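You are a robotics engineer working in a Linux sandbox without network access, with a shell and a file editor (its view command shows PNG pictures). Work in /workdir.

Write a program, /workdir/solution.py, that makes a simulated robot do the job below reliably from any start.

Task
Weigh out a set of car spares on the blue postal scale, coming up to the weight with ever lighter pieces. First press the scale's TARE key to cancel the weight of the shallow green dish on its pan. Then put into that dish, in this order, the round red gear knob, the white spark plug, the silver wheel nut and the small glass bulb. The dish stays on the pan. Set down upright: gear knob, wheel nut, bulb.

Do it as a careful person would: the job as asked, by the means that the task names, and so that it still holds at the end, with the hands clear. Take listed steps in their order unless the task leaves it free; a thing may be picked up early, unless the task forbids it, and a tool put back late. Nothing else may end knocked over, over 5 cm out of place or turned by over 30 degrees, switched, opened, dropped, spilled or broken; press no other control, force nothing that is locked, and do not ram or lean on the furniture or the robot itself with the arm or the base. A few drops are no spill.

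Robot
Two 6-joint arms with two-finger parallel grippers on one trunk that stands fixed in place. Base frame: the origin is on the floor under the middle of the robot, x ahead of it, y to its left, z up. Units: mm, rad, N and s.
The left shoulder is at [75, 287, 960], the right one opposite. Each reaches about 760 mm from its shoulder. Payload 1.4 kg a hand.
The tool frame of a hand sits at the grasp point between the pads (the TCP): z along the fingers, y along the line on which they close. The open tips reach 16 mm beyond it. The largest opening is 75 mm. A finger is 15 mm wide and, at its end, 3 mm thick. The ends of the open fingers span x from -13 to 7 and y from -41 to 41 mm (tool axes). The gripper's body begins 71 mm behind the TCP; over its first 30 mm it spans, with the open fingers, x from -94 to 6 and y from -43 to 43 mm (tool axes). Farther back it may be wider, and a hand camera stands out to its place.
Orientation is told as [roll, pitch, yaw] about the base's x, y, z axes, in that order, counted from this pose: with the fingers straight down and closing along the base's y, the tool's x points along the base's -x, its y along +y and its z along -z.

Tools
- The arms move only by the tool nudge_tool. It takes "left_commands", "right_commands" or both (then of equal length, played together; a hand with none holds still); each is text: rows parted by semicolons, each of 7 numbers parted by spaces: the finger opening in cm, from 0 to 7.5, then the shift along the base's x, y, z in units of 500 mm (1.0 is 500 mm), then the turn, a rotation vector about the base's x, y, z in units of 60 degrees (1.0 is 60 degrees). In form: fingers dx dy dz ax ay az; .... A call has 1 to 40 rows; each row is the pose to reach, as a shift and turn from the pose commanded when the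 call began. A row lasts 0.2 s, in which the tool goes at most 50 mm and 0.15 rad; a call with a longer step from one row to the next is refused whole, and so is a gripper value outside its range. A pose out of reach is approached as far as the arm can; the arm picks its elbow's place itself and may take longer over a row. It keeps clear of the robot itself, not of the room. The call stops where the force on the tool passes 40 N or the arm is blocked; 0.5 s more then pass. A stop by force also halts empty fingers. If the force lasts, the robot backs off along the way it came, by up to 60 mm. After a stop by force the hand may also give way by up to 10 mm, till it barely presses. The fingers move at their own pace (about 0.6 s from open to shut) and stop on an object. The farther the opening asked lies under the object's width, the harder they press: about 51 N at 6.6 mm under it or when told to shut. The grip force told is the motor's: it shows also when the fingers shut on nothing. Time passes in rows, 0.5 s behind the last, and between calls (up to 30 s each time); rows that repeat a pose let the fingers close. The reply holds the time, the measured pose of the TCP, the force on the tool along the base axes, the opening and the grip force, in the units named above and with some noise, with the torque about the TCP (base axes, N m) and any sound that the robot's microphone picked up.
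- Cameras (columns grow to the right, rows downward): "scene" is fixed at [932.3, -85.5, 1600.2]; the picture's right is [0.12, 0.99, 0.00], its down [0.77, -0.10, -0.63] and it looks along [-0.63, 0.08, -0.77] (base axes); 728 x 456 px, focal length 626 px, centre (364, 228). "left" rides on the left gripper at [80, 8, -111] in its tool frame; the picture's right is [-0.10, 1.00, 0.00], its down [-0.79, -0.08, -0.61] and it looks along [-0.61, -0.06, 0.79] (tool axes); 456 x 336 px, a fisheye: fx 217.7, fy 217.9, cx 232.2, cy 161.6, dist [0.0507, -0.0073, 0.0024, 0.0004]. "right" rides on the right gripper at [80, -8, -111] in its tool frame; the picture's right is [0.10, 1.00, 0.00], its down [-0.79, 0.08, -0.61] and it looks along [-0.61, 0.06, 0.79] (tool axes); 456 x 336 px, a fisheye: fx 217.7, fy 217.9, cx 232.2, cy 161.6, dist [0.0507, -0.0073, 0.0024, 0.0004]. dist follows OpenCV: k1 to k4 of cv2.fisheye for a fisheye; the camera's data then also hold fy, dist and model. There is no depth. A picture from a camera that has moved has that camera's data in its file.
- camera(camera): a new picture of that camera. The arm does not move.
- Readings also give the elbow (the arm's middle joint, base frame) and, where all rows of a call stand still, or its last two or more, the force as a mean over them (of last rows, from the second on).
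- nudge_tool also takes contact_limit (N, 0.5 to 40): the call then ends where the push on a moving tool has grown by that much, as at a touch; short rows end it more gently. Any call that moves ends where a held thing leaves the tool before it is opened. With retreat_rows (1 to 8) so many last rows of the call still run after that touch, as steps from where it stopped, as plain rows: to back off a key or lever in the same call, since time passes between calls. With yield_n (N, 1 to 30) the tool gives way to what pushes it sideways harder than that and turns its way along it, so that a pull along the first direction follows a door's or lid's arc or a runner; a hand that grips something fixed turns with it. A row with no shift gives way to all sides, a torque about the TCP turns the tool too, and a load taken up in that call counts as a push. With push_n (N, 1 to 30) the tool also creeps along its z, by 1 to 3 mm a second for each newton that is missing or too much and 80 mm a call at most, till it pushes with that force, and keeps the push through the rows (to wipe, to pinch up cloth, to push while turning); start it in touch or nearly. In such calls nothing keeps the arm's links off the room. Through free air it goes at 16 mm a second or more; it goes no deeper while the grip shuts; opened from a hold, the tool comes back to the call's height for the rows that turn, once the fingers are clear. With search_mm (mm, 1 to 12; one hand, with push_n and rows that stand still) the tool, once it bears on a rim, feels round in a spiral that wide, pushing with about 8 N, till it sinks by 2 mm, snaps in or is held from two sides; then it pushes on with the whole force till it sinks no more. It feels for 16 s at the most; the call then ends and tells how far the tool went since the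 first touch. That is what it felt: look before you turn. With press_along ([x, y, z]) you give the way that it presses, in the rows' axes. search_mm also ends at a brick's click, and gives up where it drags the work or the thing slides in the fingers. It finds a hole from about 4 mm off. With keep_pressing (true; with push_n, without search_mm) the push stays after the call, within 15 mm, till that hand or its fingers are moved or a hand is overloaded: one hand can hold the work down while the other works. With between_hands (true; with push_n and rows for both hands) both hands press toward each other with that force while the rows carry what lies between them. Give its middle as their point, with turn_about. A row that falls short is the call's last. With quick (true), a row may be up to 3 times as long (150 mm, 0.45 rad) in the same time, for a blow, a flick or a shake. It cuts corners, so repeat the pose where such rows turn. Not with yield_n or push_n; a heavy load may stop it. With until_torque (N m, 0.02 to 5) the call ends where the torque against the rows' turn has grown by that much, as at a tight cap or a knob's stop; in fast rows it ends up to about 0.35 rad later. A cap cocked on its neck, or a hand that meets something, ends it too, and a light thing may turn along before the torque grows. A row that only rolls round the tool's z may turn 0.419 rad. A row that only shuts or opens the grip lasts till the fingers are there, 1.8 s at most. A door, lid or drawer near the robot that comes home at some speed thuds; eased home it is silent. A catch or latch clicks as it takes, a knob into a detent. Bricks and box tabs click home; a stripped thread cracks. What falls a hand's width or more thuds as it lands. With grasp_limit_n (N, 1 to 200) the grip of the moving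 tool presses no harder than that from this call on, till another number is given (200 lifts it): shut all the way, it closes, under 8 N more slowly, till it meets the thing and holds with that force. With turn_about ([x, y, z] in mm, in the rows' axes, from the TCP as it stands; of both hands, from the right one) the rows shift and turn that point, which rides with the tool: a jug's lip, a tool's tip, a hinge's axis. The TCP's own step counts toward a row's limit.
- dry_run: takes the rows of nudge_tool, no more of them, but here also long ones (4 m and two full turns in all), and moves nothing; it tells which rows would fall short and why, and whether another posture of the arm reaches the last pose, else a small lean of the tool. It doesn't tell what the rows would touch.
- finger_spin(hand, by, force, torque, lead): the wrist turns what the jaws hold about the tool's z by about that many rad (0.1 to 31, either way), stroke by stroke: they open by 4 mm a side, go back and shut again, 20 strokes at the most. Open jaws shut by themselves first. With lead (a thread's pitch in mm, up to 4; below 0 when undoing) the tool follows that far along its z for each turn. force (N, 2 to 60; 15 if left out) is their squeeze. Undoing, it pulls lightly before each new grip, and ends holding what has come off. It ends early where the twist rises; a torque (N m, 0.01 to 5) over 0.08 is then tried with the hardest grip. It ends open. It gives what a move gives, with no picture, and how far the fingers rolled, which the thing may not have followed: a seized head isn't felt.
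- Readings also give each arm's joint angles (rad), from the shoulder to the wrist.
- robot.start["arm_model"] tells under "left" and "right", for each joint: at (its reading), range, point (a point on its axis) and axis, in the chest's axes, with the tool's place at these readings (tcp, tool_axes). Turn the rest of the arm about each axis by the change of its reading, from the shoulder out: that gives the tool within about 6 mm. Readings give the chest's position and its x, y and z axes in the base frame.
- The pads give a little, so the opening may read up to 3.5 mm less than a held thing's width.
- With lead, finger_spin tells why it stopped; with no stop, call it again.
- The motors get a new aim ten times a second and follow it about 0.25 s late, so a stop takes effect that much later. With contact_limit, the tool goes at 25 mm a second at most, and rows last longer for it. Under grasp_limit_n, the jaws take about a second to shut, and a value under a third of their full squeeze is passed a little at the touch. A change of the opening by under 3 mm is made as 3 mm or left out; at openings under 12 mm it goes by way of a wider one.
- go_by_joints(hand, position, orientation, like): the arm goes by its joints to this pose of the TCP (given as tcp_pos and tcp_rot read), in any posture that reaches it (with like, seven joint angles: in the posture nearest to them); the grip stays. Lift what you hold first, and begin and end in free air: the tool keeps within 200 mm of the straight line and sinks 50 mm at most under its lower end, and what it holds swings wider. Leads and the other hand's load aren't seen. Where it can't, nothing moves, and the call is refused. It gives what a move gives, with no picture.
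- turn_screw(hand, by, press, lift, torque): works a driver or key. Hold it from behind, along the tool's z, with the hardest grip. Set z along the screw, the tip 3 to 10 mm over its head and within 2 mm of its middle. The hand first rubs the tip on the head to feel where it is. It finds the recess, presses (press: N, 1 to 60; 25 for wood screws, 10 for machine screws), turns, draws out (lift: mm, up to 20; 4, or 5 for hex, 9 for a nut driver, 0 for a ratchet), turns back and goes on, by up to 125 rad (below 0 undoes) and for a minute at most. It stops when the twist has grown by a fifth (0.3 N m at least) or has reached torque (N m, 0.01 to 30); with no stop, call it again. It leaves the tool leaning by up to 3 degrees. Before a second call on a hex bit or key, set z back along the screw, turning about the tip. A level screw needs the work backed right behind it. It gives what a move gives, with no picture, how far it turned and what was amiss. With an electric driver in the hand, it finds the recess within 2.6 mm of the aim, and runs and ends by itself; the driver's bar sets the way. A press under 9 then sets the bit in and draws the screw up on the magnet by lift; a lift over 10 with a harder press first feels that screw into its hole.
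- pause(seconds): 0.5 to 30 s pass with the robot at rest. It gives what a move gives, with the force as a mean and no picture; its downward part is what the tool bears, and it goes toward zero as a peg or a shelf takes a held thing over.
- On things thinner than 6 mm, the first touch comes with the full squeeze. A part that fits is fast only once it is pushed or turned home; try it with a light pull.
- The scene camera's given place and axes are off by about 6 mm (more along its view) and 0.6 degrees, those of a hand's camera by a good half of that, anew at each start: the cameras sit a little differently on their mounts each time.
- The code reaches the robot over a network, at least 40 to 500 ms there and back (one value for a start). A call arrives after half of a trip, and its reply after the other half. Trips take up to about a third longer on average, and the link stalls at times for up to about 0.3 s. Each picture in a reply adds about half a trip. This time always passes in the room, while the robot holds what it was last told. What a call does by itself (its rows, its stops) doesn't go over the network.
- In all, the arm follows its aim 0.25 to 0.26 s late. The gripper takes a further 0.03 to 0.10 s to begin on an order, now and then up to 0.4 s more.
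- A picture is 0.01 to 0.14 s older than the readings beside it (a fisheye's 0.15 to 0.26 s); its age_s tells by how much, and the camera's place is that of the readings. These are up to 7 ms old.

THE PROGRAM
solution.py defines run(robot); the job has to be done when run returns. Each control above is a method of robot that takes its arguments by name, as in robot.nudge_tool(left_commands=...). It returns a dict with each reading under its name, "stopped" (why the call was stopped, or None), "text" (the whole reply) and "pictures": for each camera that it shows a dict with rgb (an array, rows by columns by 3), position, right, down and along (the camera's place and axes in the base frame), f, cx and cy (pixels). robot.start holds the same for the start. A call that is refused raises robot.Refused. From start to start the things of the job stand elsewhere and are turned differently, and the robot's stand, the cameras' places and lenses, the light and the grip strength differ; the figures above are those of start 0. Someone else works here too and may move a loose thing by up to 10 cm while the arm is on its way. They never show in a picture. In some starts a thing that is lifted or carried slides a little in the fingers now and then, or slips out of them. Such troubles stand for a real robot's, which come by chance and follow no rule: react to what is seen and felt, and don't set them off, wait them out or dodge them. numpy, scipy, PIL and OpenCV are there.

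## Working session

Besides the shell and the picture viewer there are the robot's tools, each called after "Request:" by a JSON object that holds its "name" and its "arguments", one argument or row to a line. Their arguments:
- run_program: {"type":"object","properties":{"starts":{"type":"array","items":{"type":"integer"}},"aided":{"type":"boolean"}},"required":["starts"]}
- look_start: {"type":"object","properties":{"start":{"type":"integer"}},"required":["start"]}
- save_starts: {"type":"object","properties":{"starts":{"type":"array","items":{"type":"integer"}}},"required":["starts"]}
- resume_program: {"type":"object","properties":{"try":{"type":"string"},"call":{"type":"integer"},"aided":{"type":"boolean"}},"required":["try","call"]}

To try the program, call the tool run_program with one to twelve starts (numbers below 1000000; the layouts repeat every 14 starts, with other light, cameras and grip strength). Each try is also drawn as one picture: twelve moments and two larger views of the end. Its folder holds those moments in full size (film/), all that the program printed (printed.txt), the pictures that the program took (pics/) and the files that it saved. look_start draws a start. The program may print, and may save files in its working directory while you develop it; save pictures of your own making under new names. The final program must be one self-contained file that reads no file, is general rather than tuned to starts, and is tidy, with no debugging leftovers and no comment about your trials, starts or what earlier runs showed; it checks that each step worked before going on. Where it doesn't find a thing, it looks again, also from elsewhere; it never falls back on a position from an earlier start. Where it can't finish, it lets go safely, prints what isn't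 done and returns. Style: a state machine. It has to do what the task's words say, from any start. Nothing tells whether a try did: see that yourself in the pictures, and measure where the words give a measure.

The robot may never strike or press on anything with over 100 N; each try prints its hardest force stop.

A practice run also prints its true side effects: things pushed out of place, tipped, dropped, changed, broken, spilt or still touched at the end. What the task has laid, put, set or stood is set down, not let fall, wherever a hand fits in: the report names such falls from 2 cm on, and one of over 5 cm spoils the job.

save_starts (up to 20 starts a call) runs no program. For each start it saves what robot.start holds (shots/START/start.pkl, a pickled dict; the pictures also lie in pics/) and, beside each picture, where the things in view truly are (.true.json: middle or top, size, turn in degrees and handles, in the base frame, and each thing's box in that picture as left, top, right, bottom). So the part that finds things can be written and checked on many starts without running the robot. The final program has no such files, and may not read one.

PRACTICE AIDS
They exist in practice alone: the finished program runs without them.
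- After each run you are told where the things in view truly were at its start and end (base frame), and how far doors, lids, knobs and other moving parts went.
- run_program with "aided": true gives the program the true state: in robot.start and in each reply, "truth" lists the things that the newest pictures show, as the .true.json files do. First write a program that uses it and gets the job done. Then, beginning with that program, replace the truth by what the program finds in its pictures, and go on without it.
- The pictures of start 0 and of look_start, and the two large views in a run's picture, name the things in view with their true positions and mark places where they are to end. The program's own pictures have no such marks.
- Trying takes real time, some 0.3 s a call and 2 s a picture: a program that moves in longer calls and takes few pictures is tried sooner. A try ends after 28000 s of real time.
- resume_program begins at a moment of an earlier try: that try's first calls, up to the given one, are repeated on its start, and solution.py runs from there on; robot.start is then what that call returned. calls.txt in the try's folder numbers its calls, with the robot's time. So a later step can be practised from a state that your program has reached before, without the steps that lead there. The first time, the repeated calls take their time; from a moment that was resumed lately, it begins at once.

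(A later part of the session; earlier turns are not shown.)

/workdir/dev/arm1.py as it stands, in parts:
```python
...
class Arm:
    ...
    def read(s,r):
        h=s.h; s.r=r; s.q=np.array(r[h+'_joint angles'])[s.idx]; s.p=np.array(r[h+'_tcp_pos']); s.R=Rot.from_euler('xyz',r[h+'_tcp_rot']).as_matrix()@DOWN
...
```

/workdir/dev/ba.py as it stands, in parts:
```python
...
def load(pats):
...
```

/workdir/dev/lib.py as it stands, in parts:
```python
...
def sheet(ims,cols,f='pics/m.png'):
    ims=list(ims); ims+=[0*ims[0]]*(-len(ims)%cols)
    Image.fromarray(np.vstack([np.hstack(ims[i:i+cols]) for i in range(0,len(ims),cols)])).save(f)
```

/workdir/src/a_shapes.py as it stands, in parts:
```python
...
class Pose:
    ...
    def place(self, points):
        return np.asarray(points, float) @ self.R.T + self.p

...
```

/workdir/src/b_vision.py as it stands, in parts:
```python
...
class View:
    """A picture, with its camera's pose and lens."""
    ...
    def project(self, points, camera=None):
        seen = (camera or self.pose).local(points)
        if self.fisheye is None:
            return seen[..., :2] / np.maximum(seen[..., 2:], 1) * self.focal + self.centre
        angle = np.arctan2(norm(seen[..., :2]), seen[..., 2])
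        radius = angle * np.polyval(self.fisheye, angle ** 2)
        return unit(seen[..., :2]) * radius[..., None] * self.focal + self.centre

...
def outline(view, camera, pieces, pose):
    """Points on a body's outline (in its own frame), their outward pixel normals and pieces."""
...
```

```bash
    S.log.append(('fix',dict(side=self.side,n=len(pieces),ok=res is not None,pose=((res or known).p,(res or known).R),cam=(view.pose.p,view.pose.R),hand=(self.pose.p,self.pose.R),offset=self.offset,twist=turn_vector(self.twist),sd=np.sqrt(np.diag(self.doubt)),kind=S.job.kind and S.job.kind.name,dish=pieces[0] is DISH,free=np.packbits(view.free>0)),None)); S.nfix=getattr(S,'nfix',0)
    return res
def _wrap(name):
    f=getattr(Job,name)
    def g(self):
        S=self.robot; print(f'[{sum(l[0] in ("nudge_tool","camera","pause") for l in S.log)}] t={S.t:.0f} {name} {self.kind.name if self.kind else ""}')
        S.log.append(('state',dict(name=name,kind=self.kind and self.kind.name),None))
        r=f(self)
        if name=='plan' and self.setting and self.kind:
            s=self.setting; print(f'    {s.grip.arm.side} lean {s.grip.lean/DEG:.0f} twist {s.grip.twist/DEG:.0f} open {s.grip.opening:.0f} cost {s.grip.cost:.1f}/{s.cost:.1f} at {self.dish.local(s.body[:,:3].mean(0)).round()} thing {self.things[self.kind].p.round()}')
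        return r
    g.__name__=name; setattr(Job,name,g)
def run(robot):
    Arm.fix=_fix2
    for n in STATES:
        if hasattr(Job,n) and not hasattr(getattr(Job,n),'_w'): _wrap(n); getattr(Job,n)._w=1
    S=_Spy(robot)
    try:
        S.job=Job(S); S.job.run()
    except Exception: _tb.print_exc()
    finally: _pk.dump(S.log,open('log.pkl','wb'))
STATES='survey seek tare plan approach descend close carry set_down inspect recover review finish'.split()
E
cat > build.sh <<'E'
#!/bin/bash
cd /workdir; cat src/[a-e]_*.py > solution.py; [ "$1" = final ] || cat dev/hook.py $1 >> solution.py; python3 -m py_compile solution.py && wc -l solution.py
E
chmod +x build.sh
cat > dev/t_plan.py <<'E'
exec(open('dev/lib.py').read())
class Rb: pass
for n in map(int,sys.argv[1:]):
    rb=Rb(); rb.start=pickle.load(open(f'shots/{n}/start.pkl','rb')); T=tr(n); J=Job(rb); J.dish=true_dish(T); J.things={k:true_pose(k,T) for k in SPARES}
    t0=time.time(); a,R=J.plan_key_press(); s=f'{n} key {a.side[0]} {np.arccos(-R[2,2])/DEG:.0f} |'
    for k in SPARES:
        try: J.plan()
        except GiveUp as e: s+=str(e); break
        S=J.setting; g=S.grip; th=J.things[k]; J.things[k]=S.hand.times(g.hand(th,TABLE).inverse()).times(th); J.done.append(k); J.choices={}
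        s+=f" {g.arm.side[0]} {g.lean/DEG:.0f}/{np.arccos(-S.hand.R[2,2])/DEG:.0f} o{g.opening:.0f} c{g.cost:.0f}/{S.cost:.0f} {J.dish.local(J.things[k].p)[:2].round()} h{(bearing(S.hand.R[:,1])-np.pi/2)/DEG:.0f}|"
    print(s,'%.0fs'%(time.time()-t0),flush=True)
E
export OMP_NUM_THREADS=1; (python3 dev/t_plan.py 0 1 2 3 4 5 6 > /tmp/a.txt 2>&1 & python3 dev/t_plan.py 7 8 9 10 11 12 13 >/tmp/b.txt 2>&1; wait); cat /tmp/a.txt /tmp/b.txt
```

```text
0 key r 10 | r 15/15 o75 c0/0 [-33. -20.] h61| r 22/23 o46 c1/2 [22. 10.] h31| l 15/15 o50 c0/1 [-44.  30.] h-80| l 38/38 o50 c3/4 [ 44. -20.] h-34| 15s
1 key r 10 | r 30/30 o75 c1/1 [ 44. -10.] h27| r 15/15 o46 c1/1 [-44.  10.] h78| l 30/30 o50 c1/2 [11. 20.] h-47| l 30/30 o50 c2/2 [-11. -20.] h-22| 18s
2 key r 10 | r 45/45 o75 c4/4 [ 44. -10.] h27| r 38/38 o46 c3/3 [-0. 20.] h16| l 22/22 o50 c1/1 [-55.  20.] h-1| l 30/30 o50 c2/4 [-44. -20.] h-49| 13s
3 key r 10 | r 22/22 o75 c1/2 [-44. -20.] h44| r 30/30 o46 c1/2 [ 33. -20.] h26| l 22/22 o50 c1/2 [-44.  30.] h-78| l 30/30 o50 c2/3 [11. 20.] h-30| 16s
4 key r 10 | r 22/22 o75 c1/1 [ -0. -20.] h48|the spark plug is out of reach 5s
5 key r 15 | r 45/45 o75 c4/5 [33. 10.] h30| r 30/30 o46 c2/3 [-33. -20.] h-0| l 22/22 o50 c1/3 [-55.  20.] h1| l 30/30 o50 c1/5 [-11.  20.] h-27| 10s
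6 key l 10 | r 30/30 o75 c1/1 [ 44. -10.] h32| r 15/15 o46 c1/1 [-44.  10.] h84| l 22/22 o50 c1/1 [-11. -20.] h-4| l 30/30 o50 c2/4 [11. 20.] h-30| 18s
7 key r 10 | r 38/38 o75 c3/3 [44. 10.] h27| r 22/22 o46 c1/1 [-11. -20.] h12| l 22/22 o50 c1/1 [-55.  10.] h-5| l 30/30 o50 c2/4 [-11.  20.] h-47| 19s
8 key r 10 | r 38/38 o75 c3/3 [33. 10.] h33| r 22/23 o28 c9/10 [-33. -20.] h3| l 15/15 o50 c0/1 [-55.  20.] h-1| l 30/30 o50 c2/6 [-11.  20.] h-29| 15s
9 key l 10 | r 15/15 o75 c0/0 [-33. -20.] h64| r 30/30 o46 c1/2 [22. 10.] h34| l 15/15 o50 c0/1 [-44.  30.] h-77| l 30/30 o50 c2/4 [ 44. -20.] h-31| 21s
10 key r 10 | r 30/30 o75 c1/1 [44. 10.] h27| r 15/15 o46 c0/0 [-11. -20.] h12| l 30/30 o50 c1/4 [-0. 30.] h-63| l 22/23 o50 c1/1 [-44.  20.] h-36| 14s
11 key r 10 | r 22/22 o75 c1/2 [-44. -20.] h50| r 38/37 o46 c4/4 [ 33. -10.] h32| l 15/15 o50 c0/1 [-44.  30.] h-88| l 22/22 o50 c1/2 [11. 20.] h-41| 12s
12 key l 10 | l 7/7 o75 c0/0 [-33. -10.] h-9|the spark plug is out of reach 2s
13 key r 10 | r 15/15 o75 c0/0 [-44. -10.] h28| r 38/37 o46 c4/4 [ 33. -20.] h9| l 30/30 o50 c2/5 [-44.  30.] h-95| l 38/37 o50 c3/4 [22. 20.] h-48| 10s
```

```bash
cd /workdir; ./build.sh
```

```text
1445 solution.py
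```

Request:
{"name": "run_program", "arguments": {
  "starts": [0],
  "aided": true
}}

```text
start 0: the program ran to its end; ended at 69 s after 41 calls; force stops 0; side effects: none; picture: runs/008_start0/film.png
truly, at the start (base frame, mm): postal scale tare key middle [410.0, -78.0, 809.0], slid to -0.0 (shut 0.0, open 3.0); gear knob middle [457.0, -282.0, 804.0], turned -74.0 degrees; coin dish top [523.0, -21.0, 819.0], turned 1.0 degrees; spark plug middle [524.0, -333.0, 789.0], turned -171.0 degrees; wheel nut middle [382.0, 277.0, 793.0], turned -122.0 degrees; tail lamp bulb middle [504.0, 308.0, 790.0], turned 75.0 degrees; postal scale middle [495.0, -22.0, 798.0], turned -89.0 degrees; coin dish middle [523.0, -21.0, 822.0], turned 1.0 degrees; rubber stamp middle [670.0, -128.0, 819.0], turned -89.0 degrees
truly, at the end (base frame, mm): postal scale tare key middle [410.0, -78.0, 809.0], slid to -0.0 (shut 0.0, open 3.0); gear knob middle [457.0, -282.0, 804.0], turned -74.0 degrees; coin dish top [523.0, -21.0, 819.0], turned 1.0 degrees; spark plug middle [524.0, -333.0, 789.0], turned -171.0 degrees; wheel nut middle [382.0, 277.0, 793.0], turned -122.0 degrees; tail lamp bulb middle [504.0, 308.0, 790.0], turned 75.0 degrees; postal scale middle [495.0, -22.0, 798.0], turned -89.0 degrees; coin dish middle [523.0, -21.0, 822.0], turned 1.0 degrees; envelope middle [685.0, 323.0, 782.0], turned -93.0 degrees; rubber stamp middle [670.0, -128.0, 819.0], turned -89.0 degrees
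truly, parts that move: postal scale tare key slides from 0 (shut) to 3 (open) mm: -0 at the start, -0 to 3 on the way, -0 at the end
[0] t=0 survey gear knob
[1] t=0 tare gear knob
display None
   [15] stopped=None ['heard: click']
display None
[13] t=24 tare gear knob
display None
   [28] stopped=None ['heard: click']
display None
[22] t=37 tare gear knob
display None
   [41] stopped=None ['heard: click']
display None
[31] t=51 tare gear knob
display None
   [54] stopped=None ['heard: click']
display None
[40] t=65 tare gear knob
Giving up: too many tries to tare the scale
[40] t=65 finish gear knob
Not done: tare, gear knob, spark plug, wheel nut, bulb
```

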